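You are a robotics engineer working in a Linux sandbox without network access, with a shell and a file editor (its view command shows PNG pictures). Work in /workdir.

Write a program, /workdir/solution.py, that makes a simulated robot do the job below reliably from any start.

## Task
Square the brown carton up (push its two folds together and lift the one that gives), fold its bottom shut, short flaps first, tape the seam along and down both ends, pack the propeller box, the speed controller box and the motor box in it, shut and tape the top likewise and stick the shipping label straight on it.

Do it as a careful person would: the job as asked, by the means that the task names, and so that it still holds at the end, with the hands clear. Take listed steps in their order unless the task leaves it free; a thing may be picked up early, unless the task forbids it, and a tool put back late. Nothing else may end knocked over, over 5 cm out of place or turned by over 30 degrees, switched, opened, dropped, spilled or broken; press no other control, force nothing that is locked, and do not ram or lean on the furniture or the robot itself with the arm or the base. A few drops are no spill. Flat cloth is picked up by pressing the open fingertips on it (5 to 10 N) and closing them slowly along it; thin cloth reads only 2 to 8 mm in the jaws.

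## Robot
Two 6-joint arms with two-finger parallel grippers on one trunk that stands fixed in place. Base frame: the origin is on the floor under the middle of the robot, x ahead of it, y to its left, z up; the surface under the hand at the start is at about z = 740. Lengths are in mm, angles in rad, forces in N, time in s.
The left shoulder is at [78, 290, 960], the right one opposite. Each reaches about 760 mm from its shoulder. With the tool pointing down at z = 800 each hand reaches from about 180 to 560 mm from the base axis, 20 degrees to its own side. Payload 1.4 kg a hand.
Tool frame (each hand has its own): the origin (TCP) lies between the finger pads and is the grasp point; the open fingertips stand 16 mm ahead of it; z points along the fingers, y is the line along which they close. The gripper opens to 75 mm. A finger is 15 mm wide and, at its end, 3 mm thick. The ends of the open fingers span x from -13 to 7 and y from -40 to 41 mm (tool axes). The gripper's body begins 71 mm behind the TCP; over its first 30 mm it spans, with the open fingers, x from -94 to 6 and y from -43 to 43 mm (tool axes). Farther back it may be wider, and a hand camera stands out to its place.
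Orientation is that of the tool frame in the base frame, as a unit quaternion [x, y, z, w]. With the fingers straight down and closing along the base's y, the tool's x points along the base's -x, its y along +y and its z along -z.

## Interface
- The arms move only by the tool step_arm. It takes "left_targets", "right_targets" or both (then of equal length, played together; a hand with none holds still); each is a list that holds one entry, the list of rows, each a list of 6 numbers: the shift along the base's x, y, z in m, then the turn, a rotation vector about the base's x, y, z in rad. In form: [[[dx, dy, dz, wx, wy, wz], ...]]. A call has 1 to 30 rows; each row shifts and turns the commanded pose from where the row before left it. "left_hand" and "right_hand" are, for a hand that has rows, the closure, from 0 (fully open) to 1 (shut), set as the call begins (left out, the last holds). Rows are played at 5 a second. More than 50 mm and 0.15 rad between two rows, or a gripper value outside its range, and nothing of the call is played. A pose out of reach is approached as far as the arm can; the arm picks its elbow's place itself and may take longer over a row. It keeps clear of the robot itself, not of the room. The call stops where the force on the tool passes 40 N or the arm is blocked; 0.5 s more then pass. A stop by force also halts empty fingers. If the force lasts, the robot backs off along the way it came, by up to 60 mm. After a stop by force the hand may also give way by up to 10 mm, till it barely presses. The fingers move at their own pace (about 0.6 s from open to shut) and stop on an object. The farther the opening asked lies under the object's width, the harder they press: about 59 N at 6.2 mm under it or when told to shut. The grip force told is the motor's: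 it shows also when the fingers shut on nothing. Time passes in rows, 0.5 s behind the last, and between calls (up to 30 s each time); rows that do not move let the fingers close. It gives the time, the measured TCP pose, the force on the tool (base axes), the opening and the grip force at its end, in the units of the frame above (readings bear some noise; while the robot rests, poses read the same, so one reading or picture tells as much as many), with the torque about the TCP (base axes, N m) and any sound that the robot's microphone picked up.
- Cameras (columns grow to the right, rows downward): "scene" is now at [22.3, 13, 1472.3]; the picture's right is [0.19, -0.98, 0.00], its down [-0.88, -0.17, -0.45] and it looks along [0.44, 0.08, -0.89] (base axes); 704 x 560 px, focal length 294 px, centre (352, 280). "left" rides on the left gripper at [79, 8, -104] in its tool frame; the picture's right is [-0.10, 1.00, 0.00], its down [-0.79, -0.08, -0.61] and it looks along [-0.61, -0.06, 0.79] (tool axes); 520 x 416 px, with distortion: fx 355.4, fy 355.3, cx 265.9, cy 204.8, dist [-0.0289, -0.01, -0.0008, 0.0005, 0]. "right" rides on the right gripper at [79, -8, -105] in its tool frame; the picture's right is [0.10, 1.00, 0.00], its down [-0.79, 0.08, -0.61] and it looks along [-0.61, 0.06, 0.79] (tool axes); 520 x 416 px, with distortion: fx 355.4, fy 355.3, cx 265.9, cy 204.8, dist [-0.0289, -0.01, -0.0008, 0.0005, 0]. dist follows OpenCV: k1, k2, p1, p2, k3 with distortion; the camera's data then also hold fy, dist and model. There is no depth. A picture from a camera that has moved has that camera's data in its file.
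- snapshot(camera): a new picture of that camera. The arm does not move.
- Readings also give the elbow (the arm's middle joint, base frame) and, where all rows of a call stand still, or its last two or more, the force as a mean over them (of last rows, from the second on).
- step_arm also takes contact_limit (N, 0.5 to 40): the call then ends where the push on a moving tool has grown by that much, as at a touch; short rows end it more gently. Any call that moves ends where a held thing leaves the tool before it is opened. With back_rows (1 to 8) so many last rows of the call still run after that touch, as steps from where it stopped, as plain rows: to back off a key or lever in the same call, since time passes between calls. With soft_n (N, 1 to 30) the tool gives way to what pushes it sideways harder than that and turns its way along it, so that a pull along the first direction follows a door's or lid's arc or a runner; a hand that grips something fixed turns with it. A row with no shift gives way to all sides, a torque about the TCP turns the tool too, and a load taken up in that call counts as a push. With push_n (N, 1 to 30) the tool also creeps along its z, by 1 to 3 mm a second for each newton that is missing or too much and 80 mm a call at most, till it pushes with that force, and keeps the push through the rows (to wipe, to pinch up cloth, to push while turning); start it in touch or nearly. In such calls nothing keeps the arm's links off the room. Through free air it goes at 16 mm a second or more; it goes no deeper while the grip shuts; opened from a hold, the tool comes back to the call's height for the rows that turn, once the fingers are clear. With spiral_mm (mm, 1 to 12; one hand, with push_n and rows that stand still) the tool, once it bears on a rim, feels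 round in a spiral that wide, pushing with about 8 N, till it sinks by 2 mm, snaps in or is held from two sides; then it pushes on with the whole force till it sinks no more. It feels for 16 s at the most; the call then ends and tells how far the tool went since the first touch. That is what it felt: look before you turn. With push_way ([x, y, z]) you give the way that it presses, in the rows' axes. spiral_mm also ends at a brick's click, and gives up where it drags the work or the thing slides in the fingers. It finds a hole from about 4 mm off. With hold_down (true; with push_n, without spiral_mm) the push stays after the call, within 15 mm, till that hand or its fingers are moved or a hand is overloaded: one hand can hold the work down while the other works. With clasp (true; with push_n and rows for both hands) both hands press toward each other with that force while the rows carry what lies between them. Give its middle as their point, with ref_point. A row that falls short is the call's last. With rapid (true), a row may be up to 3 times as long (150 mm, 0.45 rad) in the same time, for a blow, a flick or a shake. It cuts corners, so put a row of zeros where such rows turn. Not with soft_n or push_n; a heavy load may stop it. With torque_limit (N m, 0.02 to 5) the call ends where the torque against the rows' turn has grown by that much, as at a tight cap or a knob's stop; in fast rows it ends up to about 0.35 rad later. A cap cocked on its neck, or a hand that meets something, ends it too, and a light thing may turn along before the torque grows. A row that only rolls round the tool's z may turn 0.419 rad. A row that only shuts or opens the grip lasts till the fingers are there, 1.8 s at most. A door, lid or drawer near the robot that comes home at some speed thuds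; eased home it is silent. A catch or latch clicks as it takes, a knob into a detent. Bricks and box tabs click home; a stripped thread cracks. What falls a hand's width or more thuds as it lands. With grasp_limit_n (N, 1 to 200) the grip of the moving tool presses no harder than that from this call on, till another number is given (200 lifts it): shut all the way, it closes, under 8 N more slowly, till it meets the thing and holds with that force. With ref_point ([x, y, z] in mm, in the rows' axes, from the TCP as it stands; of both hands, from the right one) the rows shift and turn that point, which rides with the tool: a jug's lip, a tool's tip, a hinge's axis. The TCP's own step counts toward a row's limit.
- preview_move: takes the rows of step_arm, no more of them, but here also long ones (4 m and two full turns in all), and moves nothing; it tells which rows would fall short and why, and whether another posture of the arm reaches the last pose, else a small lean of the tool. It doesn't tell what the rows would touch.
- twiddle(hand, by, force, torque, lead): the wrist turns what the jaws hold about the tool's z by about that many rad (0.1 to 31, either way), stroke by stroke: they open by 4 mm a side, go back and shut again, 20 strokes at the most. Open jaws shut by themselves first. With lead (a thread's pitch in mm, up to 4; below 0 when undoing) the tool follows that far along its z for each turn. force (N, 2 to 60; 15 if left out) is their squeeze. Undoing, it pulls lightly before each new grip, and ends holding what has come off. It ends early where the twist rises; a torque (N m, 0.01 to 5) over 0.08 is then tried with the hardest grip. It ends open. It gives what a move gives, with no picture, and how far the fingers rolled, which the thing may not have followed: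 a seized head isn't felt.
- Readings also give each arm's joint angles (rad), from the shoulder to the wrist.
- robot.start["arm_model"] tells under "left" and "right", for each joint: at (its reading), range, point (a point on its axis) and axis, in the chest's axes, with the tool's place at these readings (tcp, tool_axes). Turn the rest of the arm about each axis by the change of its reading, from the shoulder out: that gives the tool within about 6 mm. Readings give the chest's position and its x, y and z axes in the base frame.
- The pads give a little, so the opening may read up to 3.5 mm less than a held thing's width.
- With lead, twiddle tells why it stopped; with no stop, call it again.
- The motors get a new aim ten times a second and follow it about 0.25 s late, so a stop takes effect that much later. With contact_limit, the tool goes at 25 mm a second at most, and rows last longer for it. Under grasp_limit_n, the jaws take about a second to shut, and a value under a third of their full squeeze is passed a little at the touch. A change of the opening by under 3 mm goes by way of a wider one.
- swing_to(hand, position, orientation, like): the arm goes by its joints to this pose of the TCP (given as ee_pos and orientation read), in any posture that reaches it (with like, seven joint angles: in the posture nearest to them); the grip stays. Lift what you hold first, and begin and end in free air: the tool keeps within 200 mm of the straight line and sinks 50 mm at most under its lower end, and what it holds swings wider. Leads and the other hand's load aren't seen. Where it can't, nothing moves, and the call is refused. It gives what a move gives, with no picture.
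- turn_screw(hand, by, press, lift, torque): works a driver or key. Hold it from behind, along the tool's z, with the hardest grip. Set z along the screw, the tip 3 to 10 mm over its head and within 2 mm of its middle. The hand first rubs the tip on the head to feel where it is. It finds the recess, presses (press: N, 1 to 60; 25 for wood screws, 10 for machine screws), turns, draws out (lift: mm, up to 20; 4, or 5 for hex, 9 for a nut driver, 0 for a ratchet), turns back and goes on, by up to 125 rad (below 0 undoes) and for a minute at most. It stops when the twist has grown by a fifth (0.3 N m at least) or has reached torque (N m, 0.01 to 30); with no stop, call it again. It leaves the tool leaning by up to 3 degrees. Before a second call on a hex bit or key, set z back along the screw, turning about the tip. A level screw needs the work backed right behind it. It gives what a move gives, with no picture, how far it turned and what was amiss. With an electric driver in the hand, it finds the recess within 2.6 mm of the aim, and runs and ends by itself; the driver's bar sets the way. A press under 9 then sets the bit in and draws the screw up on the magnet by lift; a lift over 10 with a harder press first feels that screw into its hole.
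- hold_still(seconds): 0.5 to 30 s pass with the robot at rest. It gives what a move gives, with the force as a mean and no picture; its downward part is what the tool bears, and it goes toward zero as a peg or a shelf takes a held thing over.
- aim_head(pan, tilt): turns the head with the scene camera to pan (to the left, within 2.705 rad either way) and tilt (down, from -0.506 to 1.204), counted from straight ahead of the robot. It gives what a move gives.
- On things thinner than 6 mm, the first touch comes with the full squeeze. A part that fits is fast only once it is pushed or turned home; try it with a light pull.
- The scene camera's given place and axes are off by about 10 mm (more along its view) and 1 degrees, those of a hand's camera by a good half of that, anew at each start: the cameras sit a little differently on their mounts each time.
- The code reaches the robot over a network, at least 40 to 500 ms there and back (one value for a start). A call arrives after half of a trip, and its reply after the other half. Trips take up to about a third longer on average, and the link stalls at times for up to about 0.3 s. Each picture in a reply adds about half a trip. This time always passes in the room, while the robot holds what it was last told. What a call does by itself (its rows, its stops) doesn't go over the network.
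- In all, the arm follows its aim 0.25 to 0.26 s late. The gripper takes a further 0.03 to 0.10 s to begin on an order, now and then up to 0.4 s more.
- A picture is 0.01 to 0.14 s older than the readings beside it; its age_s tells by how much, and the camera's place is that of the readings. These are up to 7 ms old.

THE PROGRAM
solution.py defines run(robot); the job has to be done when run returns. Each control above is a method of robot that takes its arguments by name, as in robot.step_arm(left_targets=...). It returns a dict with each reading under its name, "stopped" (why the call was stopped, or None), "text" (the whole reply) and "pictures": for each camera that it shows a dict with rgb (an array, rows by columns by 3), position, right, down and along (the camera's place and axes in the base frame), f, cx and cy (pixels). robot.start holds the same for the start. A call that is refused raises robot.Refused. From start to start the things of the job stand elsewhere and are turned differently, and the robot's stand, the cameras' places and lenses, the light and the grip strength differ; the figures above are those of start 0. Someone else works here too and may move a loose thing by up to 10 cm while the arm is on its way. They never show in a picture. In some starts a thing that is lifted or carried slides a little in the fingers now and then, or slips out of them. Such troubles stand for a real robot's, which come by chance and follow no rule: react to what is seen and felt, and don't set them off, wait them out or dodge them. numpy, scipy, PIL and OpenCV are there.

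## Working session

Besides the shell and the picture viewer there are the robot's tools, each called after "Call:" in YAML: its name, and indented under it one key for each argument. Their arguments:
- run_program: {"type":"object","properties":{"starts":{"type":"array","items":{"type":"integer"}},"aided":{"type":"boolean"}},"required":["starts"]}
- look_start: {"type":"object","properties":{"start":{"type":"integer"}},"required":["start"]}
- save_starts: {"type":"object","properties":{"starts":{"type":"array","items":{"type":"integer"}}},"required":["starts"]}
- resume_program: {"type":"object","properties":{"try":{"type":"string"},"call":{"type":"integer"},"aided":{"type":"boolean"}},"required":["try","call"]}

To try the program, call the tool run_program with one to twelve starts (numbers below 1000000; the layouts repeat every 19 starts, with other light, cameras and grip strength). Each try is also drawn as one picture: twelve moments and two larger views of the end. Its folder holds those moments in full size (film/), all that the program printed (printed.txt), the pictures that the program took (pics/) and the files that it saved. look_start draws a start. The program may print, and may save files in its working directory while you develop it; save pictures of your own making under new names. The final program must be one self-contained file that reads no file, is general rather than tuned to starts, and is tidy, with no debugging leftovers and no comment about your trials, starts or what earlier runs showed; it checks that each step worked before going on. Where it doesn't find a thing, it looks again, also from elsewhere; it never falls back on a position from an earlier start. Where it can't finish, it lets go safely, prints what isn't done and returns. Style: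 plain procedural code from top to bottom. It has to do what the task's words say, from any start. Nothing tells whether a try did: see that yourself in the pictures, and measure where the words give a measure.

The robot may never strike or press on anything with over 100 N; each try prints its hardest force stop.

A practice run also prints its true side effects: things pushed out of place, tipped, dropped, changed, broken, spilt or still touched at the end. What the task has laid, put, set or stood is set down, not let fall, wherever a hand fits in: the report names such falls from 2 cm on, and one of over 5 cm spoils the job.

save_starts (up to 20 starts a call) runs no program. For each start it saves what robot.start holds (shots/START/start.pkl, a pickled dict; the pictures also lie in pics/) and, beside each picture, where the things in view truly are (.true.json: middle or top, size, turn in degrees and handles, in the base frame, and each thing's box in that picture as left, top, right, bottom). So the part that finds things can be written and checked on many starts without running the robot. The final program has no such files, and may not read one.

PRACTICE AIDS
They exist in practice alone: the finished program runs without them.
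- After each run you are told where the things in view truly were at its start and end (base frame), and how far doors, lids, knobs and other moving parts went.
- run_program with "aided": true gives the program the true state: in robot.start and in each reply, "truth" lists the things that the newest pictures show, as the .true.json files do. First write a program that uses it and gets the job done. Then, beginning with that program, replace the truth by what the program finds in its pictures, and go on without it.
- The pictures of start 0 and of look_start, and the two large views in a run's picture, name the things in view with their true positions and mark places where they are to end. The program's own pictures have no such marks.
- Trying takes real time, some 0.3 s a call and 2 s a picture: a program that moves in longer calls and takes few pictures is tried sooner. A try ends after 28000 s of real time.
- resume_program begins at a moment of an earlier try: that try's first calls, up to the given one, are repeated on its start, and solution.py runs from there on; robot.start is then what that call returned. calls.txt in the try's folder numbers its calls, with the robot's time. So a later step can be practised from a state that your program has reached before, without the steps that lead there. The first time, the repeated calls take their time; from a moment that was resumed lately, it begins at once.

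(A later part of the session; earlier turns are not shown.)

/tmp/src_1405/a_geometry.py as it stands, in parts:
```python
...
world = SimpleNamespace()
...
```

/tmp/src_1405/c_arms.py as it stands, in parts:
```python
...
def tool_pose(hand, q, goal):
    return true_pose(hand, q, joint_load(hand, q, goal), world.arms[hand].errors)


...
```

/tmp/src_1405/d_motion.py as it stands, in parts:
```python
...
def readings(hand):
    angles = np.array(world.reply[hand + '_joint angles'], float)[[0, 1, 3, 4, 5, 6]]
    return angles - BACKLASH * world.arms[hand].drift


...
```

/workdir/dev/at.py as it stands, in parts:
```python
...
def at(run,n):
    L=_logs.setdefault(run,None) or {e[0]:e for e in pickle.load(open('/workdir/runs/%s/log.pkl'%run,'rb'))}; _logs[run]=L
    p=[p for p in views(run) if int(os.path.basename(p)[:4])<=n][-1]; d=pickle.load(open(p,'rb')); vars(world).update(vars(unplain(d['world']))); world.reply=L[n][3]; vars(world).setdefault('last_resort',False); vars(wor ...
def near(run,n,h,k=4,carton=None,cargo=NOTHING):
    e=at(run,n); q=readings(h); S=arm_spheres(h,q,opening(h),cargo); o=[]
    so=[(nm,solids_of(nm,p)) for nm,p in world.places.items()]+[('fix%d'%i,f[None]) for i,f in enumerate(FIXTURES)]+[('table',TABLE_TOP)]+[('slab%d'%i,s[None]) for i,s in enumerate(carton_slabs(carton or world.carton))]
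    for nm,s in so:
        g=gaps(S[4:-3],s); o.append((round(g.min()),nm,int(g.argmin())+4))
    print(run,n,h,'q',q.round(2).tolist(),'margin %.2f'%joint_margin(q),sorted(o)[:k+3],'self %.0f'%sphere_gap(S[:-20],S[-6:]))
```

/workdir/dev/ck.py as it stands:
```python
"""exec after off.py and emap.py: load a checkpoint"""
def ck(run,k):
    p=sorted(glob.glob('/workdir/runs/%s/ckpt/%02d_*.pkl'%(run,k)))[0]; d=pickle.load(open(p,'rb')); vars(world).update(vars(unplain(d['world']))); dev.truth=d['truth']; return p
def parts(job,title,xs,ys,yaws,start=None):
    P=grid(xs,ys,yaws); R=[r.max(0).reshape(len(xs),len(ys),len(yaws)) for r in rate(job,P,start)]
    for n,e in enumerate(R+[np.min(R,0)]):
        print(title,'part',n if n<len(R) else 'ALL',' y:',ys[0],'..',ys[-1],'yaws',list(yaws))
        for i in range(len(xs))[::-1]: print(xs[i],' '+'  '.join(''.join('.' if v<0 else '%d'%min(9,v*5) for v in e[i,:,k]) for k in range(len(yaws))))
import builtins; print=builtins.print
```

```bash
cd /workdir; cat src/a_geometry.py src/b_things.py src/c_arms.py
```

```text
"""Sets up, packs, tapes and labels the brown carton with two arms.

The carton is squared lying on its side, stood on its head to have its bottom shut and taped,
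turned upright, packed, shut, taped and labelled. Lengths are in mm, forces in N, joint angles
in rad and all other angles in degrees.
"""
import re
from collections import namedtuple
from types import SimpleNamespace

import cv2
import numpy as np
from numpy.linalg import norm
from scipy.optimize import least_squares
from scipy.spatial.transform import Rotation

DEG = np.pi / 180
ZERO = np.zeros(3)
AHEAD, LEFT, UP = np.eye(3)
TABLE = 740.0

# What is known as the job goes on: the robot, its last readings, and where the things are.
world = SimpleNamespace()


class Trouble(Exception):
    """A step did not go as it should."""


# ------------------------------------------------------------------ geometry

def spin(axis, angle):
    """Rotation matrices about a base axis, for angles in rad of any shape."""
    i, j = (axis + 1) % 3, (axis + 2) % 3
    R = np.zeros(np.shape(angle) + (3, 3))
    R[..., axis, axis] = 1
    R[..., i, i] = R[..., j, j] = np.cos(angle)
    R[..., j, i] = np.sin(angle)
    R[..., i, j] = -R[..., j, i]
    return R


def Rx(angle):
    return spin(0, angle * DEG)


def Ry(angle):
    return spin(1, angle * DEG)


def Rz(angle):
    return spin(2, angle * DEG)


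def sin(angle):
    return np.sin(angle * DEG)


def cos(angle):
    return np.cos(angle * DEG)


def wrap(angle, period=360):
    return (angle + period / 2) % period - period / 2


def rotvec(R):
    return Rotation.from_matrix(R).as_rotvec()


def rotmat(w):
    return Rotation.from_rotvec(w).as_matrix()


def apply(R, v):
    return (R @ np.asarray(v, float)[..., None])[..., 0]


def inverse(R):
    return np.swapaxes(R, -1, -2)


def unit(v):
    return v / norm(v, axis=-1, keepdims=True)


def grid(*axes):
    return np.stack(np.meshgrid(*axes, indexing='ij'), -1).reshape(-1, len(axes)).astype(float)


CUBE = grid((0, 1), (0, 1), (0, 1))


def slab(corner, a, b, c):
    """The eight corners of a box, from one corner and its three edges."""
    return np.asarray(corner, float) + CUBE @ np.array([a, b, c], float)


def block(xs, ys, zs):
    return grid(xs, ys, zs)


def disc(centre, radius, zs):
    angles = np.arange(0, 360, 15)
    return np.array([(centre[0] + radius * cos(a), centre[1] + radius * sin(a), z)
                     for z in zs for a in angles])


def at_place(points, place):
    """Points moved from a thing's own frame to its place (x, y, yaw) on the table."""
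    place = np.asarray(place, float)
    return apply(Rz(place[..., 2]), points) + place * [1, 1, 0]


def from_place(points, place):
    """Points on the table, in the own frame of a thing at a place."""
    return apply(Rz(-place[..., 2]), points - place * [1, 1, 0])


def gaps(spheres, solids):
    """The least distance of each sphere (..., 4) from the boxes (n, 8, 3)."""
    edges = solids[:, [4, 2, 1]] - solids[:, :1]
    axes = unit(edges)
    local = (spheres[..., :3] @ axes.reshape(-1, 3).T).reshape(spheres.shape[:-1] + (len(solids), 3))
    d = np.abs(local - apply(axes, solids.mean(1))) - norm(edges, axis=2) / 2
    return (norm(np.maximum(d, 0), axis=-1) + np.minimum(d.max(-1), 0)).min(-1) - spheres[..., 3]


def sphere_gap(a, b):
    """The least distance between two sets of spheres."""
    d = norm(a[..., :, None, :3] - b[..., None, :, :3], axis=-1)
    return (d - a[..., :, None, 3] - b[..., None, :, 3]).min((-1, -2))


# ------------------------------------------------------------------ the things

LENGTH, WIDTH, CARD, FLAP = 210.0, 140.0, 3.6, 70.7
HINGE = (48.0, 44.0, 48.0, 44.0)   # half the height of the front, right, back and left wall
FLAT, INVERTED, LYING, UPRIGHT = range(4)   # quarter turns away from the robot

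# wall: the angle between a long and a short wall. flaps: bottom four, then top four; 90 is shut.
Carton = namedtuple('Carton', 'place turns wall flaps')

BOXES = {'propeller box': (140.0, 44.0, 28.0),
         'speed controller box': (78.0, 50.0, 26.0),
         'motor box': (56.0, 56.0, 42.0)}
BOX_COLOURS = dict(zip(BOXES, ('orange', 'green', 'blue')))
BOX_MASS, BOX_SQUEEZE = 0.08, 20

# The tape gun in its own frame, as it lies on its side with the handle behind.
GUN_HEIGHT = TABLE + 29
GUN_ROLLER = np.array([143.0, -50.0, 0.0])
GUN_HANDLE, GUN_MASS, GUN_MIDDLE = 23.0, 0.45, np.array([20.0, 0.0, 0.0])
GUN_SOLIDS = np.array([block((-152, -16), (-28, -5), (-29, 16)),
                       block((-16, 94), (-46, 64), (-29, 25)),
                       block((94, 155), (-62, -10), (-29, 25))])
GUN_SPHERES = np.array([(39 + 30 * cos(a), 9 + 30 * sin(a), 0, 30) for a in range(0, 360, 60)]
                       + [(143, -50, z, 14) for z in (-14, 14)]
                       + [(110, -30, z, 18) for z in (-10, 10)]
                       + [(x, -16.5, 0, 17) for x in range(-140, -20, 25)], float)

# The feeder in its own frame, with the label standing out toward the robot.
FEEDER = block((-53, 57), (-59, 59), (TABLE, TABLE + 75))
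LABEL_END = np.array([-83.0, 0.0, TABLE + 75])
LABEL = block((-83, 17), (-30, 30), (TABLE + 75, TABLE + 75.2))

# The leaflet leans back from the middle of its lower edge.
LEAFLET_SLOPE = np.array([0.589, 0.0, 0.808])
LEAFLET = slab((0, -210, TABLE), 328 * LEAFLET_SLOPE, 420 * LEFT, (8.1, 0, -5.9))
DRAWINGS = [slab(TABLE * UP + (up - 27) * LEAFLET_SLOPE + (left - width / 2) * LEFT,
                 54 * LEAFLET_SLOPE, width * LEFT, ZERO)
            for left, up, width in ((-102, 44, 100), (100, 47, 80), (150, 133, 62), (49, 135, 78),
                                    (-53, 127, 64), (150, 215, 54), (47, 222, 54), (-55, 226, 48),
                                    (-157, 227, 60))]

# The robot's own base plate, body and camera post, and the side wall of the room.
FIXTURES = np.array([block((-70, 156), (-403, 403), (875, 893)),
                     block((-70, 150), (-450, 450), (TABLE, 840)),
                     block((-60, 20), (-40, 40), (890, 1500)),
                     block((-300, 900), (520, 540), (0, 1600))])
GUARDED = block((-70, 161), (-460, 460), (TABLE, 852))[None]   # the robot takes no aim in here
TABLE_TOP = block((150, 1000), (-950, 550), (TABLE - 40, TABLE))[None]


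def carton_slabs(carton):
    """The carton's four walls and eight flaps as it rests on the table."""
    side = WIDTH * np.array([0, -cos(carton.wall), sin(carton.wall)])
    corners = np.cumsum([LENGTH / 2 * LEFT - side / 2, -LENGTH * LEFT, side, LENGTH * LEFT, -side], 0)
    slabs = np.zeros((12, 8, 3))
    for k in range(4):
        start, run = corners[k], corners[k + 1] - corners[k]
        along = unit(run)
        out = np.array([0, -along[2], along[1]])
        slabs[k] = slab(start - HINGE[k] * AHEAD, run, 2 * HINGE[k] * AHEAD, CARD * out)
        for index, end in ((k, -AHEAD), (k + 4, AHEAD)):
            angle = carton.flaps[index]
            face = out * cos(angle) + end * sin(angle)
            slabs[4 + index] = slab(start + CARD * along + HINGE[k] * end + CARD / 2 * (out - face),
                                    run - 2 * CARD * along, FLAP * (end * cos(angle) - out * sin(angle)),
                                    CARD * face)
    slabs = slabs @ Ry(90 * carton.turns).T
    slabs[..., 2] += TABLE - slabs[..., 2].min()
    return at_place(slabs, carton.place)


def with_flaps(carton, indices, angle):
    flaps = np.array(carton.flaps, float)
    flaps[list(indices)] = angle
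    return carton._replace(flaps=flaps)


def box_solid(name, place):
    length, width, height = BOXES[name]
    return at_place(block((-length / 2, length / 2), (-width / 2, width / 2),
                          (TABLE, TABLE + height)), place)


def solids_of(name, place):
    if name in BOXES:
        return box_solid(name, place)[None]
    if name == 'tape gun':
        return at_place(GUN_SOLIDS + GUN_HEIGHT * UP, place)
    if name == 'label feeder':
        return at_place(np.array([FEEDER, LABEL]), place)
    return at_place(LEAFLET[None], place)


def obstacles(*without):
    """Everything that stands on the table, and the fixtures, as boxes."""
    solids = [FIXTURES] + [solids_of(name, place) for name, place in world.places.items()
                           if name not in without]
    if world.carton and 'carton' not in without:
        solids += [carton_slabs(carton) for carton in [world.carton] + world.maybe]
    return np.concatenate(solids)


def loose_things():
    """The things on the table that may be put aside."""
    return [name for name in (*BOXES, 'tape gun') if name in world.places]


# ------------------------------------------------------------------ the arms

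HANDS = ('left', 'right')
OTHER = {'left': 'right', 'right': 'left'}
SIDE = {'left': -1, 'right': 1}
SHOULDER = {hand: np.array([60.0, -300.0 * SIDE[hand], 960.0]) for hand in HANDS}
UPPER_ARM, FOREARM, ELBOW_BEND, WRIST = 264.0, 252.2, 0.2402, 74.0
TOOL = np.array([44.0, 0.0, 166.3])
LOWEST = np.array([-2.583, -1.535, 0.035, -1.535, 0.035, -2.059])
HIGHEST = np.array([3.019, 2.059, 3.054, 1.535, 3.106, 2.059])
STIFFNESS = np.array([80.0, 80.0, 80.0, 10.0, 10.0, 10.0])   # N m per rad
BACKLASH = np.array([.12, .05, .03, .04, .05, .04]) * DEG
FRICTION = np.array([.28, .2, .35, .66, .73, .56]) * DEG + BACKLASH   # the lag that it causes
LOAD_FRICTION = np.array([0, .12, .09, 0, 0, 0]) * DEG   # more of that lag for each N m
MOST_GIVE = 46.0   # a hand that trails its aim by this, and 5 mm more for each N, counts as blocked
MOST_TRIM = np.array([1, 1.5, 1.5, 3, 3, 3]) * DEG
DOWN = np.diag([-1.0, 1.0, -1.0])
TIP = np.array([-0.5, 0.0, 16.0])
HEEL = np.array([-8.0, 0.0, 16.0])   # the corner of the fingertips that does not slip

# The spread of each arm's errors: joint zeros, give under load, camera mount, shoulder mount.
ARM_ERRORS = np.r_[np.array([1, 1, 1, 2, 1.5, 2]) * DEG, 0, .002, .002, .012, .02, 0,
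                   5, 4, 7, [.5 * DEG] * 3, [4] * 3, [DEG] * 3]

# What a hand holds, in the tool's frame.
Cargo = namedtuple('Cargo', 'name width mass middle spheres')
NOTHING = Cargo(None, 0.0, 0.0, ZERO, np.zeros((0, 4)))

# A point of the tool is to be at p with the tool turned to R, pushing with force.
Goal = namedtuple('Goal', 'p R point jaws force cargo squeeze', defaults=(ZERO, 0.0, ZERO, NOTHING, 200))


def tool(yaw, pitch=0, lean=0, roll=0):
    """Fingers down, then pitched to point toward yaw and leant to point to the left of it."""
    return Rz(yaw) @ Ry(-pitch) @ Rx(lean) @ Rz(roll) @ DOWN


def shifted(goal, by=ZERO, **changes):
    return goal._replace(p=goal.p + by, **changes)


def backed(goal, distance, up=0, **changes):
    return shifted(goal, up * UP - distance * goal.R[:, 2], force=ZERO, **changes)


def placed(goal, place):
    """A goal moved from a thing's own frame to its place, or to many places."""
    R = Rz(place[..., 2])
    return goal._replace(p=at_place(goal.p, place), R=R @ goal.R, force=apply(R, goal.force))


def tip_depth(R, direction):
    """How far the corners of the shut fingertips stand out from their middle in a direction."""
    return np.abs(direction @ R) @ [7.5, 3, 0]


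def chain(hand, q):
    """The tool's pose, and a point on each joint's axis with that axis, for joints (..., 6)."""
    s = SIDE[hand]
    base = spin(2, s * q[..., 0])
    link = [(base @ spin(1, a))[..., 2] for a in (q[..., 1], q[..., 1] + q[..., 2] - ELBOW_BEND)]
    wrist = base @ spin(1, q[..., 1:4].sum(-1))
    R = wrist @ spin(0, s * (q[..., 4] - np.pi / 2)) @ spin(2, s * q[..., 5])
    none = 0 * link[0]
    points = np.cumsum(np.stack([none + SHOULDER[hand], 20 * base[..., 0], UPPER_ARM * link[0],
                                 FOREARM * link[1], WRIST * wrist[..., 2], none], -2), -2)
    axes = np.stack([none + s * UP] + [base[..., 1]] * 3 + [s * wrist[..., 0], s * R[..., 2]], -2)
    return points[..., 5, :] + R @ TOOL, R, points, axes


def joint_margin(q):
    return np.minimum(q - LOWEST, HIGHEST - q).min(-1)


def inverse_chain(hand, p, R):
    """The joints for a pose of the tool, and how far they are from their limits."""
    s = SIDE[hand]
    w = p - R @ TOOL - SHOULDER[hand]
    azimuth = np.arctan2(w[..., 1], w[..., 0])
    M = spin(2, -azimuth) @ R
    pitch = (np.arctan2(M[..., 0, 2], M[..., 2, 2]) + 0.6) % (2 * np.pi) - 0.6
    out = np.hypot(w[..., 0], w[..., 1]) - 20 - WRIST * np.sin(pitch)
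    up = w[..., 2] - WRIST * np.cos(pitch)
    span = np.hypot(out, up)
    elbow = np.arccos(np.clip((span ** 2 - UPPER_ARM ** 2 - FOREARM ** 2)
                              / (2 * UPPER_ARM * FOREARM), -1, 1))
    lift = np.arctan2(out, up) - np.arctan2(FOREARM * np.sin(elbow),
                                            UPPER_ARM + FOREARM * np.cos(elbow))
    q = np.stack([s * azimuth, lift, elbow + ELBOW_BEND, pitch - lift - elbow - ELBOW_BEND,
                  np.pi / 2 - s * np.arcsin(np.clip(M[..., 1, 2], -1, 1)),
                  s * np.arctan2(M[..., 1, 0], M[..., 1, 1])], -1)
    return q, np.minimum(joint_margin(q), (UPPER_ARM + FOREARM - span) / 150)


def torques(links, where, force):
    """The joint torques (N m) of a force that acts at a place."""
    points, axes = links[2:]
    moments = np.cross(where[..., None, :] - points, np.asarray(force)[..., None, :])
    return (moments * axes).sum(-1) / 1000


def outer_torques(links, goal):
    """The joint torques that carry a goal's cargo and push with its force."""
    p, R = links[:2]
    return (torques(links, p + R @ goal.cargo.middle, 9.81 * goal.cargo.mass * UP)
            + torques(links, p + R @ goal.point, goal.force))


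def weight_torques(links):
    """The joint torques that carry the arm itself."""
    p, R, points, axes = links
    middles = [points[..., i:i + 2, :].mean(-2) for i in (1, 2, 3, 4)]
    middles.append(points[..., 5, :] + 70 * R[..., 2])
    return sum(torques(links, middle, 9.81 * mass * UP) * (np.arange(6) < i + 2)
               for i, (middle, mass) in enumerate(zip(middles, (1.24, .85, .46, .35, .75))))


def true_pose(hand, q, load, errors):
    """Where the tool truly is when the joints read q and bear the torques load."""
    p, R = chain(hand, q + errors[:6] - errors[6:12] * load)[:2]
    tilt = rotmat(errors[21:24])
    return apply(tilt, p - SHOULDER[hand]) + SHOULDER[hand] + errors[18:21], tilt @ R


def joint_load(hand, q, goal):
    links = chain(hand, q)
    return weight_torques(links) + outer_torques(links, goal)


def tool_pose(hand, q, goal):
    return true_pose(hand, q, joint_load(hand, q, goal), world.arms[hand].errors)


def solve(hand, goal):
    """The joint readings at which the tool truly meets a goal, and their margin."""
    p = aim_p = goal.p - apply(goal.R, goal.point)
    aim_R = goal.R
    for _ in range(2):
        q = inverse_chain(hand, aim_p, aim_R)[0]
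        got_p, got_R = tool_pose(hand, q, goal)
        aim_p, aim_R = aim_p + p - got_p, goal.R @ inverse(got_R) @ aim_R
    return inverse_chain(hand, aim_p, aim_R)


def hand_spheres(hand, jaws):
    """The gripper with its camera as spheres in the tool's frame, the fingertips first."""
    finger = [(-.5, 2, 10, 7), (-5, 4, -8, 11), (-10, 7, -28, 17), (-18, 12, -50, 22),
              (-65, 12, -64, 20)]
    camera = -8 * SIDE[hand]
    return np.array([(x, s * (y + jaws / 2), z, r) for x, y, z, r in finger for s in (1, -1)]
                    + [(x, y, -82, 26) for x in (-18, -70) for y in (-21, 21)]
                    + [(-44, 0, z, 32) for z in (-110, -140, -170)]
                    + [(x, camera, -126, 8) for x in (0, 20, 40, 60)] + [(86, camera, -113, 19)])


def arm_spheres(hand, q, jaws, cargo=NOTHING):
    """The whole arm as spheres (..., n, 4): gripper, cargo, wrist, forearm and upper arm."""
    p, R, points, axes = chain(hand, q + world.arms[hand].errors[:6])
    points, axes = np.moveaxis(points, -2, 0), np.moveaxis(axes, -2, 0)
    carried = np.vstack([hand_spheres(hand, jaws), cargo.spheres])
    along = (points[3] - points[2]) / FOREARM
    knee = points[2] + 60 * (along * np.sin(ELBOW_BEND) + np.cross(along, axes[2]) * np.cos(ELBOW_BEND))
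    rods = [(points[4], points[4] - 65 * SIDE[hand] * axes[4], 3, 36),
            (points[3] - 15 * axes[3], points[3] + 15 * axes[3], 2, 38), (points[3], knee, 7, 40),
            (points[2] - 25 * axes[2], points[2] + 25 * axes[2], 2, 42), (points[2], points[1], 6, 42)]
    centres = np.concatenate([p[..., None, :] + carried[:, :3] @ inverse(R)]
                             + [np.linspace(a, b, n, axis=-2) for a, b, n, r in rods], -2)
    radii = np.concatenate([carried[:, 3]] + [[r] * n for a, b, n, r in rods])
    return np.concatenate([centres, np.broadcast_to(radii[:, None], centres.shape[:-1] + (1,))], -1)


def clearance(spheres, solids):
    """How far an arm is from the boxes and from its own upper arm."""
    return np.minimum(gaps(spheres[..., :-3, :], solids).min(-1),
                      sphere_gap(spheres[..., :-20, :], spheres[..., -6:, :]) - 10)
```

```bash
cd /workdir; cat src/g_looking.py src/h_planning.py src/i_handling.py src/z_run.py
```

```text
# ------------------------------------------------------------------ looking

def lookouts(target):
    """Views of the table from the head, with the arms drawn aside, and then from the hands."""
    for left, right in ((5, 30), (12, 80), (-8, 10), (35, 55)):
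        park(left=left, right=right)
        yield take('scene')
    for hand in HANDS:
        if not world.arms[hand].goal.cargo.name:
            for goal in spread_views(hand, target, 3):
                travel(rest=4, **{hand: goal})
                yield take(hand)
            park()


def seek(name):
    """Look for a thing until it is found."""
    near = world.places.get(name)
    for view in lookouts(np.r_[(400, -100) if near is None else near[:2], TABLE]):
        place = find(view, name, near)
        if place is not None:
            world.places[name] = place
            return
    raise Trouble('the %s is not to be seen' % name)


def has_moved(place, before, period=360):
    return norm(place[:2] - before[:2]) > 12 or abs(wrap(place[2] - before[2], period)) > 8


def survey():
    """Find the carton afresh, and with it the other things that are in view; gives that view."""
    for view in lookouts(np.r_[world.carton.place[:2], TABLE + 60]):
        carton = find_carton(view, [world.carton] + world.maybe)
        if carton:
            break
    else:
        raise Trouble('the carton is not to be seen')
    world.carton, world.maybe = carton, []
    for name in loose_things():
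        place = find(view, name, world.places[name])
        if place is not None and has_moved(place, world.places[name], 90):
            world.places[name] = place
    return view


def make_sure_of_carton():
    """Check, with the hands close by, that the carton is still where it was seen."""
    view = take('scene')
    carton = shift_carton(view, evidence(view, 'card', brown_things('carton')), world.carton)[0]
    if has_moved(carton.place, world.carton.place):
        world.carton = carton
        raise Trouble('the carton has moved')


def take_stock():
    """Find all the things, and learn from the flat carton how the arms and cameras are off."""
    world.reply = world.robot.aim_head(pan=-0.3, tilt=1.08)
    world.carton = None
    seek('tape gun')
    world.carton = Carton(np.array([400.0, -200.0, 0.0]), FLAT, 2.0, np.zeros(8))
    for view in lookouts(np.r_[world.carton.place[:2], TABLE]):
        carton = find_carton(view, [world.carton])
        if carton and view.camera == 'scene':
            world.carton = world.carton._replace(place=carton.place)
            break
    else:
        raise Trouble('the carton is not to be seen')
    for name in ('leaflet', 'label feeder', *BOXES):
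        seek(name)

    views = [view]
    for hand in HANDS:
        for goal in spread_views(hand, np.r_[world.carton.place[:2], TABLE], 12):
            travel(rest=4, **{hand: goal})
            views.append(take(hand))
        park()
    make_sure_of_carton()
    errors, misses = fit_errors(views)
    if np.median(np.concatenate(misses)) > 0.8:
        raise Trouble('the views of the carton do not agree')
    world.head_errors = errors['scene']
    for hand in HANDS:
        world.arms[hand].errors = errors[hand]
        adopt(hand)

    world.carton = world.carton._replace(place=world.carton.place + errors['carton'])
    for name in list(world.places):
        seek(name)

    # The table is trusted to reach as far to the front as the things do, and well past the gun.
    corners = obstacles('leaflet', 'label feeder')[len(FIXTURES):].reshape(-1, 3)
    world.front, world.right = max(corners[:, 0].min(), 190), min(world.places['tape gun'][1] - 290, -750)


# ------------------------------------------------------------------ planning
#
# A pose is a dict with a goal for one hand or both, given about a thing's place. It may also hold
# the 'body' that the hands move, its 'walls' that have to stay clear of the wrist or 'clear of' some
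# room, the 'share' of the way to that place at which it is taken, and an 'offset' from that place.
# A job is a list of parts; each part is a dict of the styles it can be done in, with their poses.
# Ease is 1 where there is fair room for the joints and round the arms, and 0 where there is none.

# The places of the carton at which the arms may be able to do each of its jobs.
SQUARING_PLACES = grid(range(335, 471, 15), range(-335, -154, 20), range(-20, 5, 6))
TURNING_PLACES = grid(range(375, 481, 15), range(-255, -79, 25), range(-26, -1, 6))
FOLDING_PLACES = grid(range(335, 426, 15), range(-250, -89, 20), range(-10, 7, 4))
BENDING_PLACES = grid(range(335, 426, 15), range(-310, -89, 20), range(-10, 15, 4))
PACKING_PLACES = grid(range(350, 411, 15), range(-250, -169, 20), range(-10, 7, 4))
TAPING_PLACES = grid(range(395, 471, 15), range(-250, -89, 20), range(32, 53, 4))
LABELLING_PLACES = grid(range(370, 471, 20), range(-290, -89, 25), range(4, 53, 8))


def body_of(solids):
    """Boxes as a cloud of small spheres."""
    edges = solids[:, [4, 2, 1]] - solids[:, :1]
    points = (solids[:, :1] + grid(np.linspace(0, 1, 5), (0, 1), (0, 1)) @ edges).reshape(-1, 3)
    return np.c_[points, np.zeros(len(points))]


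def carton_body(carton, shift=ZERO):
    return body_of(carton_slabs(carton._replace(place=ZERO)) + shift)[::2]


def stance(pose, places):
    """For each place, the ease of a pose for the arms alone, and all that it fills as spheres."""
    easy, arms, aimed = np.full(len(places), 2.0), [], []
    for hand in HANDS:
        if hand in pose:
            goal = placed(pose[hand], places)
            q, margin = solve(hand, goal)
            aims = q + outer_torques(chain(hand, q), goal) / STIFFNESS
            arms.append(arm_spheres(hand, q, goal.jaws, goal.cargo))
            aimed.append(arm_spheres(hand, aims - world.arms[hand].errors[:6], goal.jaws))
            borne = norm(goal.force + 9.81 * goal.cargo.mass * UP, axis=1)
            give = norm(chain(hand, aims)[0] - chain(hand, q)[0], axis=1) - 5 * borne
            easy = np.min([easy, margin / 0.12, (joint_margin(aims) + 0.04) / 0.12,
                           clearance(aimed[-1], GUARDED) / 14, (MOST_GIVE - give) / 5], 0)
    if 'walls' in pose:
        outside = arms[0][:, -20:] if arms else pose['clear of'] + np.zeros((len(places), 1, 4))
        outside = np.dstack([from_place(outside[..., :3], places[:, None]), outside[..., 3]])
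        easy = np.minimum(easy, gaps(outside, pose['walls']).min(-1) / 10 + 0.2)
    if len(arms) == 2:
        easy = np.minimum(easy, np.minimum(sphere_gap(*arms), sphere_gap(*aimed)) / 20)
    if 'body' in pose:
        arms.append(np.insert(at_place(pose['body'][:, :3], places[:, None]), 3, 0, axis=-1))
    return easy, np.concatenate(arms, -2)


def on_the_way(pose, places, start):
    places = places if start is None else start + pose.get('share', 1) * (places - start)
    return places + apply(Rz(places[:, 2]), pose.get('offset', ZERO))


def ease(poses, places, solids, movable=(), start=None, slack=0):
    """The ease of going through some poses, for each place. Movable things only lessen it."""
    easy = np.full(len(places), 2.0)
    for pose in poses:
        live = np.flatnonzero(easy > 0)
        if len(live):
            own, spheres = stance(pose, on_the_way(pose, places[live], start))
            easy[live] = np.minimum(easy[live], own)
            live, spheres = live[own > 0], spheres[own > 0]
        if len(live):
            easy[live] = np.minimum(easy[live], (gaps(spheres, solids).min(-1) + slack) / 20)
            if len(movable):
                easy[live] = np.minimum(easy[live], np.maximum(gaps(spheres, movable).min(-1) / 15, 0.9))
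    return easy


def rate(job, places, start=None):
    """The ease of each part of a job on the carton, by style and place."""
    solids = obstacles('carton', *loose_things())
    movable = np.array([solid for name in loose_things() for solid in solids_of(name, world.places[name])])
    return [np.array([ease(poses, places, solids, movable, start) for poses in part.values()])
            for part in job]


def job_ease(job, places, start=None):
    """The ease of a whole job for each place; less where it has failed again and again."""
    easy = np.min([ratings.max(0) for ratings in rate(job, places, start)], 0)
    for place in world.shunned:
        alike = (np.abs(places - place) < [20, 25, 6]).all(1)
        easy[alike] = 0.3 * np.minimum(easy[alike], 1)
    return easy


def choose(places, easy):
    """The place that is easiest along with those round it, as the carton may land off; and its ease."""
    nearness = np.exp(-(((places[:, None] - places) / [22, 28, 7]) ** 2).sum(-1))
    easy = np.clip(easy, 0, 1)
    best = (easy + 2 * nearness @ easy / nearness.sum(1).max()).argmax()
    return places[best], easy[best]


def room_of(poses, place, start=None):
    return np.vstack([stance(pose, on_the_way(pose, place[None], start))[1][0] for pose in poses])


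def best_styles(job, place, start=None):
    """The style in which each part of a job is best done at a place, and the room that it takes."""
    styles = [list(part)[np.minimum(ratings, 1.05).argmax()]
              for part, ratings in zip(job, rate(job, place[None], start))]
    return styles, np.vstack([room_of(part[style], place, start) for part, style in zip(job, styles)])


# ------------------------------------------------------------------ picking and putting

GUN_GRASPS = ((0, 0), (15, 0), (30, 0), (45, 0), (0, 180), (15, 180))   # pitch and roll


def gun_grasp(pitch, roll, lean=0):
    """The open fingers astride the handle, as near to the roll as their backs allow."""
    p = np.array([-38 if roll else -54, -16.5, GUN_HEIGHT + 2])
    return Goal(p, tool(0, pitch, lean, roll), jaws=48.0)


def box_grasp(name, yaw, pitch, ahead=0, depth=18):
    """The open fingers astride a box, with the camera toward yaw and the tips so far ahead."""
    width, height = BOXES[name][1:]
    return Goal(Rz(yaw) @ [ahead, 0, TABLE + height - depth], tool(yaw, pitch, 0, 180), TIP,
                min(width + 20, 75.0), squeeze=BOX_SQUEEZE)


def holding(name, grasp):
    """A grasp, in the thing's own frame, shut on that thing."""
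    tcp = grasp.p - grasp.R @ grasp.point
    if name in BOXES:
        spheres = body_of(solids_of(name, ZERO))
        width, mass, middle = BOXES[name][1], BOX_MASS, spheres[:, :3].mean(0)
    else:
        spheres = GUN_SPHERES + [0, 0, GUN_HEIGHT, 0]
        width, mass, middle = GUN_HANDLE, GUN_MASS, GUN_MIDDLE + GUN_HEIGHT * UP
    spheres = np.c_[(spheres[:, :3] - tcp) @ grasp.R, spheres[:, 3]]
    return grasp._replace(jaws=0.0, cargo=Cargo(name, width, mass, (middle - tcp) @ grasp.R, spheres))


def box_yaws(name):
    return range(0, 360, 90 if BOXES[name][0] == BOXES[name][1] else 180)


def grasp_ease(name, hand, grasp, places):
    """The ease of taking a thing from some places or of putting it there; less where that has failed."""
    lifted = shifted(holding(name, grasp), 60 * UP, jaws=grasp.jaws)
    poses = [{hand: goal} for goal in (grasp, backed(grasp, 75), lifted)]
    easy, goals = ease(poses, places, obstacles(name), slack=4), placed(grasp, places)
    for failed in world.arms[hand].failed:
        alike = (norm(goals.p - failed.p, axis=1) < 25) & (norm(goals.R - failed.R, axis=(1, 2)) < 0.5)
        easy[alike] = 0.35 * np.minimum(easy[alike], 1)
    return easy


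def holds(hand, cargo):
    return abs(opening(hand) + 1.5 - cargo.width) < 4.5


def check_hold(hand):
    cargo = world.arms[hand].goal.cargo
    if not holds(hand, cargo):
        raise Trouble('the %s is not in the hand' % cargo.name)


def come_over(name, hand, grasp):
    """Bring the open hand over a thing, following it if it has been moved; gives its place."""
    period = np.array([2000, 2000, 360 // len(box_yaws(name)) if name in BOXES else 360])
    for _ in range(3):
        place = world.places[name]
        travel(rest=3, **{hand: backed(placed(grasp, place), 75)})
        seen = find(take(hand), name, place, least=0.3)
        if seen is None:
            break
        seen = place + wrap(seen - place, period)
        if not has_moved(seen, place):
            return seen if name in BOXES else place
        world.places[name] = seen
        if grasp_ease(name, hand, grasp, seen[None])[0] < 0.2:
            break
    raise Trouble('the %s is not where it was seen' % name)


def pick(name, hand, grasp):
    arm = world.arms[hand]
    arm.failed.append(placed(grasp, world.places[name]))   # until it has worked
    place = come_over(name, hand, grasp)
    world.homes.setdefault(name, place)
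    goal = placed(grasp, place)
    move(rest=2, **{hand: goal})
    settle(hand)
    if norm(measured(hand).p - goal.p) > 6:
        raise Trouble('the fingers do not get round the ' + name)
    grip(hand, 0.0, grasp.squeeze)
    held = placed(holding(name, grasp), place)
    if not holds(hand, held.cargo):
        grip(hand, grasp.jaws)
        raise Trouble('the fingers have missed the ' + name)
    arm.taken = grasp, world.places.pop(name)
    move(**{hand: [held, shifted(held, 60 * UP)]})
    check_hold(hand)
    arm.failed.pop()


def let_go(hand, goal, jaws):
    """Lower the cargo the last bit to a goal, until it rests, and open the fingers."""
    move(rest=2, **{hand: shifted(goal, 8 * UP)})
    settle(hand, within=3)
    check_hold(hand)
    move(step=4, **{hand: shifted(goal, force=-UP)})
    move(rest=2, **{hand: goal._replace(cargo=NOTHING)})
    grip(hand, jaws, goal.squeeze)


def put(name, hand, grasp, place):
    arm, goal = world.arms[hand], placed(holding(name, grasp), place)
    arm.failed.append(goal)
    travel(**{hand: shifted(goal, 60 * UP)})
    let_go(hand, goal, grasp.jaws)
    world.places[name] = place
    move(step=15, **{hand: backed(arm.goal, 75)})
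    arm.failed.pop()


def spots_for(name):
    """The free places on the table that a thing could be put in."""
    if name in BOXES:
        spots = grid(range(220, 600, 25), range(-300, 300, 25), range(-180, 180, 20))
    else:
        spots = grid(range(300, 600, 25), range(-720, -400, 25), range(-30, 91, 10))
    points = at_place(body_of(solids_of(name, ZERO))[:, :3], spots[:, None])
    spheres = np.insert(points, 3, 0, axis=-1)
    low, high = points.min(1), points.max(1)
    free = (low[:, 0] > world.front) & (high[:, 1] < 310) & (low[:, 1] > world.right)
    return spots[free][gaps(spheres[free], obstacles(name)).min(-1) > 25]


def grasps_for(name):
    """The ways to hold a thing. A box is held close to an end only when all else has failed."""
    if name not in BOXES:
        return [gun_grasp(pitch, roll) for pitch, roll in GUN_GRASPS]
    half = BOXES[name][0] / 2
    behind, before = (8 - half, half - 8) if world.last_resort else (max(20 - half, -35), half - 20)
    return [box_grasp(name, yaw, pitch, ahead) for ahead in sorted(range(60, -61, -15), key=abs)
            for yaw in box_yaws(name) for pitch in (0, -15, 15, -30, 30)
            if behind < ahead < before and (pitch < 30 or half + ahead < 58)]   # the hand clears its rear


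def relocate(name, spots, worth, least=0.2):
    """Move a thing to one of some spots: one that is easy and worth much, and near if possible."""
    seek(name)
    place, best = world.places[name], (0,)
    good = np.flatnonzero(worth > 0)
    good = good[np.argsort(norm(spots[good] - place, axis=1) / 2000 - worth[good])[:400]]
    spots, worth = spots[good], worth[good] * (1 - norm(spots[good] - place, axis=1) / 3000)
    for hand in HANDS:
        for grasp in grasps_for(name):
            first = grasp_ease(name, hand, grasp, place[None])[0]
            if first > least and len(spots) and min(first, 1.2) * 0.9 * worth.max() > best[0]:
                last = grasp_ease(name, hand, grasp, spots)
                score = min(first, 1.2) * np.minimum(last - least, 0.9) * worth
                if score.max() > best[0]:
                    best = score.max(), hand, grasp, spots[score.argmax()]
    if not best[0]:
        return False
    hand, grasp, spot = best[1:]
    pick(name, hand, grasp)
    put(name, hand, grasp, spot)
    return True


def drag_gun():
    """Slide the gun toward the robot by its handle, where the hand cannot get at it to lift it."""
    name, ways = 'tape gun', []
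    place, others = world.places[name], obstacles(name)
    for lean in (-20, 20, -35, 35):
        for goal in (placed(gun_grasp(pitch, roll, lean), place) for pitch, roll in GUN_GRASPS):
            for turn in (0, -40, 40):
                by = 75 * Rz(turn) @ unit((SHOULDER['right'] - goal.p) * [1, 1, 0])
                way = [backed(goal, 60), goal, shifted(goal, by), backed(shifted(goal, by), 60)]
                easy = ease([{'right': goal} for goal in way], ZERO[None], others, slack=4)[0]
                room = gaps(body_of(solids_of(name, place + by)), others).min()
                ways.append((min(easy, room / 15, 0.8) - abs(turn) / 1000, way, by))
    easy, way, by = max(ways, key=lambda found: found[0])
    if easy <= 0:
        raise Trouble('the tape gun is out of reach')
    world.homes.setdefault(name, place)
    travel(right=way[0])
    move(rest=2, right=way[1])
    grip('right', 0.0, 9)
    move(step=6, rest=2, right=way[2]._replace(jaws=0.0, squeeze=9, force=4 * unit(by)))
    adopt('right')
    world.places[name] = place + (world.arms['right'].goal.p - way[1].p) * [1, 1, 0]
    grip('right', way[1].jaws)
    move(right=backed(world.arms['right'].goal, 60))


def out_of(room, name, spots):
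    """For each spot, 1 if a thing there is well out of some room, down to 0 if it is in the way."""
    low = room[room[:, 2] - room[:, 3] < TABLE + 90]
    distances = np.array([gaps(low, solids_of(name, spot)).min(initial=200) for spot in spots])
    return np.clip((distances - 18) / 25, 0, 1)


def put_aside(name, room):
    """Move a thing out of some room; the gun best goes where it is easily taken up for taping."""
    spots = spots_for(name)
    worth = out_of(room, name, spots) * (0.3 + 0.7 * out_of(world.room, name, spots))
    if name not in BOXES:
        stretch = norm((placed(TAPING_GRASP, spots).p - SHOULDER['right'])[:, :2], axis=1)
        worth *= np.interp(stretch, (480, 550), (1, 0.5))
        worth *= np.clip(grasp_ease(name, 'right', TAPING_GRASP, spots) - 0.55, 0.04, 0.6)
    return relocate(name, spots, worth)


def apart(room, name):
    return gaps(room, solids_of(name, world.places[name])).min()


def make_room(room):
    """Put aside a thing that lies in some room, or one that hems it in; tell whether one was moved."""
    blocking = [name for name in loose_things() if apart(room, name) < 12]
    if any(put_aside(name, room) for name in blocking):
        return True
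    for name in blocking:
        if apart(room, name) < 0:
            around = body_of(solids_of(name, world.places[name])) + [0, 0, 0, 60]
            if any(put_aside(other, np.vstack([room, around])) for other in loose_things()
                   if other != name and apart(around, other) < 12):
                return True
            raise Trouble('the %s is in the way' % name)
    return False


def put_down(hand):
    """Put what a hand holds where it was taken from or, if that is too hard, on a free spot near by."""
    name, (grasp, taken) = world.arms[hand].goal.cargo.name, world.arms[hand].taken
    spots = np.vstack([taken, spots_for(name)])
    easy = np.minimum(grasp_ease(name, hand, grasp, spots), 1) - norm(spots - taken, axis=1) / 2000
    put(name, hand, grasp, taken if easy[0] > 0.2 else spots[easy.argmax()])


def withdraw():
    """Let go of the work, draw the hands back, and put down what they hold."""
    for hand in HANDS:
        adopt(hand)
        goal = world.arms[hand].goal
        if goal.cargo.mass and not holds(hand, goal.cargo):   # a slip is no fault of the hand's pose
            world.places[goal.cargo.name], world.arms[hand].failed = np.r_[goal.p[:2], 0], []
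            goal = goal._replace(cargo=NOTHING)
        if not goal.cargo.name:
            move(rest=4, **{hand: goal._replace(jaws=np.clip(opening(hand) + 10, 26, 75))})
        goal = world.arms[hand].goal
        ways = [backed(goal, back, up) for back, up in ((50, 20), (25, 50), (0, 50), (20, 0), (0, 0))]
        move(**{hand: next(way for way in ways if solve(hand, way)[1] > 0 or way is ways[-1])})
    park()
    for hand in HANDS:
        renew_aim(hand)
    for hand in HANDS:
        if world.arms[hand].goal.cargo.mass:
            put_down(hand)
            park()


# ------------------------------------------------------------------ the job

def plan_room():
    """The room that all the jobs on the carton take, each at its best place."""
    tubes = [Carton(ZERO, turns, 90.0, np.repeat([90.0 * (turns > INVERTED), 0], 4)) for turns in range(4)]
    jobs = [(squaring(world.carton), SQUARING_PLACES)]
    jobs += [(turning(tube), TURNING_PLACES) for tube in tubes[:3]]
    for tube in tubes[INVERTED], tubes[UPRIGHT]:
        sliding = carrying(with_flaps(tube, range(4), 90))
        jobs += [(taping(tube) + sliding, TAPING_PLACES),
                 (short_folding(tube) + long_folding(tube) + sliding, FOLDING_PLACES)]
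    places = [choose(places, job_ease(job, places))[0] for job, places in jobs]
    rooms = [best_styles(job, place)[1] for (job, _), place in zip(jobs, places)]
    rooms.append(best_styles(carrying(world.carton), places[0], world.carton.place)[1])
    rooms.append(body_of(carton_slabs(tubes[UPRIGHT]._replace(place=places[-1]))) + [0, 0, 0, 65])
    return np.vstack(rooms)


def clear_table():
    """Put aside what lies in the room that the job takes."""
    world.room = plan_room()
    for name in loose_things():
        if apart(world.room, name) < 12:
            put_aside(name, world.room)
    survey()


def invert():
    turn_to(INVERTED, lambda carton: short_folding(carton) + long_folding(carton), FOLDING_PLACES)


def set_upright():
    turn_to(UPRIGHT, lambda carton: packing(carton) + short_folding(carton), FOLDING_PLACES)


def put_gun_back():
    """Lay the gun where it was found; if no one grasp does that, by way of another spot."""
    name, home = 'tape gun', world.homes['tape gun']
    if gaps(body_of(carton_slabs(world.carton)), solids_of(name, home)).min() < 25:
        carry(carrying, TURNING_PLACES + 40 * LEFT)
    slack = grid((0, -16, 16), (0, -16, 16), (0, -12, 12))
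    for tries in range(6):
        seek(name)
        off = world.places[name] - home
        if max(norm(off[:2]) / 12, abs(wrap(off[2])) / 7) < (3 if tries else 1):
            return
        if not relocate(name, home + slack, 0.3 ** (slack != 0).sum(1)):
            spots = spots_for(name)
            eases = [grasp_ease(name, 'right', grasp, spots) for grasp in grasps_for(name)
                     if grasp_ease(name, 'right', grasp, home + slack).max() > 0.2]
            if not eases or not relocate(name, spots, np.clip(np.max(eases, 0) - 0.3, 0, 0.6)):
                drag_gun()
    raise Trouble('the tape gun is not back in its place')


STEPS = (('find the things', take_stock),
         ('make room', clear_table),
         ('square the carton up', square_up),
         ('stand it on its head', invert),
         ('fold the short bottom flaps', fold_short_flaps),
         ('fold the long bottom flaps', bend_long_flaps),
         ('tape the bottom', tape_seam),
         ('turn it upright', set_upright),
         ('pack the boxes', pack),
         ('fold the short top flaps', fold_short_flaps),
         ('fold the long top flaps', bend_long_flaps),
         ('tape the top', tape_seam),
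         ('take the label', take_label),
         ('lay the label on the top', lay_label),
         ('press the label down', press_label),
         ('put the tape gun back', put_gun_back))


def attempt(name, step):
    """Do a step; after a trouble, draw back, look again and go on from what is seen."""
    for tries in range(9):
        world.last_resort = tries >= 3
        if tries % 3 == 0:   # a pose that has failed may be the only one, or the carton may stand badly
            world.shunned = [world.carton.place] if tries and world.carton else []
            for arm in world.arms.values():
                arm.failed = []
        try:
            if tries:
                withdraw()
                if step not in (take_stock, withdraw):
                    survey()
            step()
            return True
        except (Trouble, world.robot.Refused) as trouble:
            print('%s: %s' % (name, trouble))
        except (ValueError, IndexError, cv2.error) as error:
            print('%s: what is seen makes no sense (%s)' % (name, error))
    return False


def start(robot):
    world.places, world.homes, world.carton, world.maybe = {}, {}, None, []
    world.head_errors, world.packed, world.taped, world.label_grasp = np.zeros(6), [], set(), None
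    world.casts = {camera: table_colour(shot['rgb']) for camera, shot in robot.start['pictures'].items()}
    start_arms(robot)


def run(robot):
    start(robot)
    for k, (name, step) in enumerate(STEPS):
        if not attempt(name, step):
            print('Not done: ' + ', '.join(name for name, _ in STEPS[k:]))
            break
    if not attempt('draw the hands back', withdraw):
        print('Not done: draw the hands back')
```

```bash
cd /workdir; cat dev/at.py; ls runs/071_start139; grep -n "" runs/071_start139/calls.txt | sed -n 325,350p | cut -c1-220
```

```text
"""state at a call of a run: world from the last view before it, joints from the log"""
exec(open('/workdir/dev/off.py').read()); exec(open('/workdir/dev/emap.py').read()); exec(open('/workdir/dev/ck.py').read())
_logs={}
def at(run,n):
    L=_logs.setdefault(run,None) or {e[0]:e for e in pickle.load(open('/workdir/runs/%s/log.pkl'%run,'rb'))}; _logs[run]=L
    p=[p for p in views(run) if int(os.path.basename(p)[:4])<=n][-1]; d=pickle.load(open(p,'rb')); vars(world).update(vars(unplain(d['world']))); world.reply=L[n][3]; vars(world).setdefault('last_resort',False); vars(world).setdefault('shunned',[]); vars(world).setdefault('random', np.random.default_rng(0)); [vars(a).setdefault('failed', []) for a in world.arms.values()]; return L[n]
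def near(run,n,h,k=4,carton=None,cargo=NOTHING):
    e=at(run,n); q=readings(h); S=arm_spheres(h,q,opening(h),cargo); o=[]
    so=[(nm,solids_of(nm,p)) for nm,p in world.places.items()]+[('fix%d'%i,f[None]) for i,f in enumerate(FIXTURES)]+[('table',TABLE_TOP)]+[('slab%d'%i,s[None]) for i,s in enumerate(carton_slabs(carton or world.carton))]
    for nm,s in so:
        g=gaps(S[4:-3],s); o.append((round(g.min()),nm,int(g.argmin())+4))
    print(run,n,h,'q',q.round(2).tolist(),'margin %.2f'%joint_margin(q),sorted(o)[:k+3],'self %.0f'%sphere_gap(S[:-20],S[-6:]))
calls.txt
ckpt
film
film.png
log.pkl
out.txt
pics
printed.txt
solution.py
views
325:325 855.0 s step_arm
326:326 862.0 s step_arm
327:327 864.7 s step_arm
328:328 866.9 s step_arm
329:329 870.4 s step_arm
330:330 872.3 s step_arm
331:331 873.9 s step_arm
332:332 879.0 s step_arm
333:333 879.4 s snapshot
334:334 882.1 s hold_still
335:335 886.6 s step_arm
336:336 888.4 s step_arm
337:337 890.9 s step_arm
338:338 892.7 s step_arm
339:339 895.2 s step_arm
340:340 898.2 s step_arm
341:341 899.3 s swing_to
342:342 900.4 s swing_to
343:343 900.7 s snapshot
344:344 906.2 s step_arm
345:345 908.1 s step_arm
346:346 910.5 s step_arm
347:347 912.4 s step_arm
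348:348 914.8 s step_arm
349:349 917.9 s step_arm
350:350 918.9 s swing_to
```

```bash
cd /workdir; cat > /tmp/a.py <<'E'
exec(open('/workdir/dev/at.py').read())
import sys
def print(*a,**k): sys.stdout.write(' '.join(str(x) for x in a)+'\n')
for n in (335,344):
    near('071_start139',n,'left')
    e=at('071_start139',n); print(e[1], e[3]['text'][:700]); print(world.places, world.carton, world.maybe)
    p,R=tool_pose('left',readings('left'),world.arms['left'].goal); print(p,R.round(2))
E
python3 /tmp/a.py; grep -n "CHECKPOINT\|pack the" runs/071_start139/out.txt | head -30
```

```text
071_start139 335 left q [0.6, 0.23, 2.45, -0.3, 1.54, 0.47] margin 0.60 [(23, 'label feeder', 4), (63, 'propeller box', 21), (66, 'fix0', 21), (69, 'fix1', 21), (70, 'slab11', 5), (72, 'slab3', 5), (85, 'slab10', 10)] self 189
step_arm time: 886.6
left_ee_pos: [358.9, 66.6, 821.5]
left_orientation: [0.066, 0.927, -0.201, 0.31]
left_ft_force: [-0.3, 0.2, -2.0]
left_moment: [-0.11, 0.0, 0.02]
left_width: 0.0
left_gripper_force: 0.1
left_joint angles: [0.597, 0.234, 0.0, 2.454, -0.304, 1.539, 0.468]
left_elbow: [127.0, 254.1, 1216.8]
right_ee_pos: [347.1, -272.0, 830.0]
right_orientation: [-0.052, 0.947, 0.3, 0.1]
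right_ft_force: [1.0, -0.7, -0.3]
right_moment: [0.03, -0.06, -0.01]
right_width: 0.0
right_gripper_force: 42.4
right_joint angles: [-0.215, 0.361, 0.0, 2.136, 0.606, 0.929, -0.312]
right_elbow: [171.0, -324.0, 1207.0]
left joints allow a turn about the tool's z of: [2.618, -1.571]
right joints allow a turn about th
{'leaflet': array([590.6, -96.4,  -4. ]), 'label feeder': array([424.9,  80. ,  21.9]), 'propeller box': array([ 256.2,  138.8, -178.8]), 'speed controller box': array([428.5, 228.1,  -4. ]), 'motor box': array([ 322.8,  302.4, -148.4]), 'tape gun': array([ 548.1, -542.2,   28.9])} Carton(place=array([ 365., -130.,    2.]), turns=3, wall=np.float64(89.66035065516868), flaps=array([89.6, 84.8, 89.6, 86. ,  3.1,  0.9,  3.1,  3.6])) [Carton(place=array([ 436.7, -222.9,  -22.3]), turns=2, wall=np.float64(89.66035065516868), flaps=array([89.6, 84.8, 89.6, 86. ,  3.1,  0.9,  3.1,  3.6]))]
[363.5  58.2 831.2] [[-0.8  0.3  0.6]
 [ 0.   0.9 -0.5]
 [-0.7 -0.3 -0.7]]
071_start139 344 left q [0.55, 0.22, 2.41, -0.18, 1.55, 0.43] margin 0.64 [(25, 'label feeder', 4), (70, 'fix0', 21), (71, 'propeller box', 21), (77, 'fix1', 21), (87, 'slab11', 5), (88, 'slab3', 5), (99, 'table', 21)] self 189
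step_arm time: 906.2
left_ee_pos: [364.8, 86.6, 823.1]
left_orientation: [0.06, 0.939, -0.17, 0.293]
left_ft_force: [-1.3, -0.1, -0.8]
left_moment: [-0.08, -0.06, 0.06]
left_width: 0.0
left_gripper_force: 0.1
left_joint angles: [0.55, 0.218, 0.0, 2.412, -0.18, 1.546, 0.431]
left_elbow: [126.0, 259.9, 1217.9]
right_ee_pos: [341.1, -276.3, 830.6]
right_orientation: [-0.044, 0.951, 0.294, 0.085]
right_ft_force: [-2.1, 1.1, -2.3]
right_moment: [0.07, -0.06, 0.02]
right_width: 0.0
right_gripper_force: 41.7
right_joint angles: [-0.225, 0.36, 0.0, 2.133, 0.641, 0.949, -0.316]
right_elbow: [169.9, -325.0, 1206.9]
left joints allow a turn about the tool's z of: [2.618, -1.571]
right joints allow a turn about 
{'leaflet': array([590.6, -96.4,  -4. ]), 'label feeder': array([424.9,  80. ,  21.9]), 'propeller box': array([ 256.2,  138.8, -178.8]), 'speed controller box': array([428.5, 228.1,  -4. ]), 'motor box': array([ 322.8,  302.4, -148.4]), 'tape gun': array([ 548.1, -542.2,   28.9])} Carton(place=array([ 355. , -129.2,    1.6]), turns=3, wall=np.float64(89.44825371374155), flaps=array([89.6, 85.6, 89.6, 86. ,  3.7,  2.3,  2.6,  3.2])) []
[370.4  78.3 832.2] [[-0.8  0.3  0.6]
 [ 0.   0.9 -0.4]
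 [-0.6 -0.3 -0.7]]
44:CHECKPOINT step 1 call 68
83:CHECKPOINT step 2 call 86
198:CHECKPOINT step 3 call 142
262:CHECKPOINT step 4 call 168
290:CHECKPOINT step 5 call 181
336:CHECKPOINT step 6 call 216
452:CHECKPOINT step 7 call 293
549:CHECKPOINT step 8 call 334
550:STEP 8 pack the boxes cpu 102
557:PRINT pack the boxes: stopped in row 12 (left hand): the force on the tool passed its limit at 40 N (the readings are from after the stop); the commanded pose is now the measured one
576:PRINT pack the boxes: stopped in row 11 (left hand): the force on the tool passed its limit at 40 N (the readings are from after the stop); the commanded pose is now the measured one
595:PRINT pack the boxes: stopped in row 12 (left hand): the force on the tool passed its limit at 40 N (the readings are from after the stop); the commanded pose is now the measured one
614:PRINT pack the boxes: stopped in row 11 (left hand): the force on the tool passed its limit at 40 N (the readings are from after the stop); the commanded pose is now the measured one
786:PRINT pack the boxes: the right hand could not follow its way
792:PRINT pack the boxes: the right hand could not follow its way
852:CHECKPOINT step 9 call 519
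876:CHECKPOINT step 10 call 532
942:CHECKPOINT step 11 call 578
1048:CHECKPOINT step 12 call 650
1067:CHECKPOINT step 13 call 663
1084:CHECKPOINT step 14 call 679
1098:CHECKPOINT step 15 call 690
```

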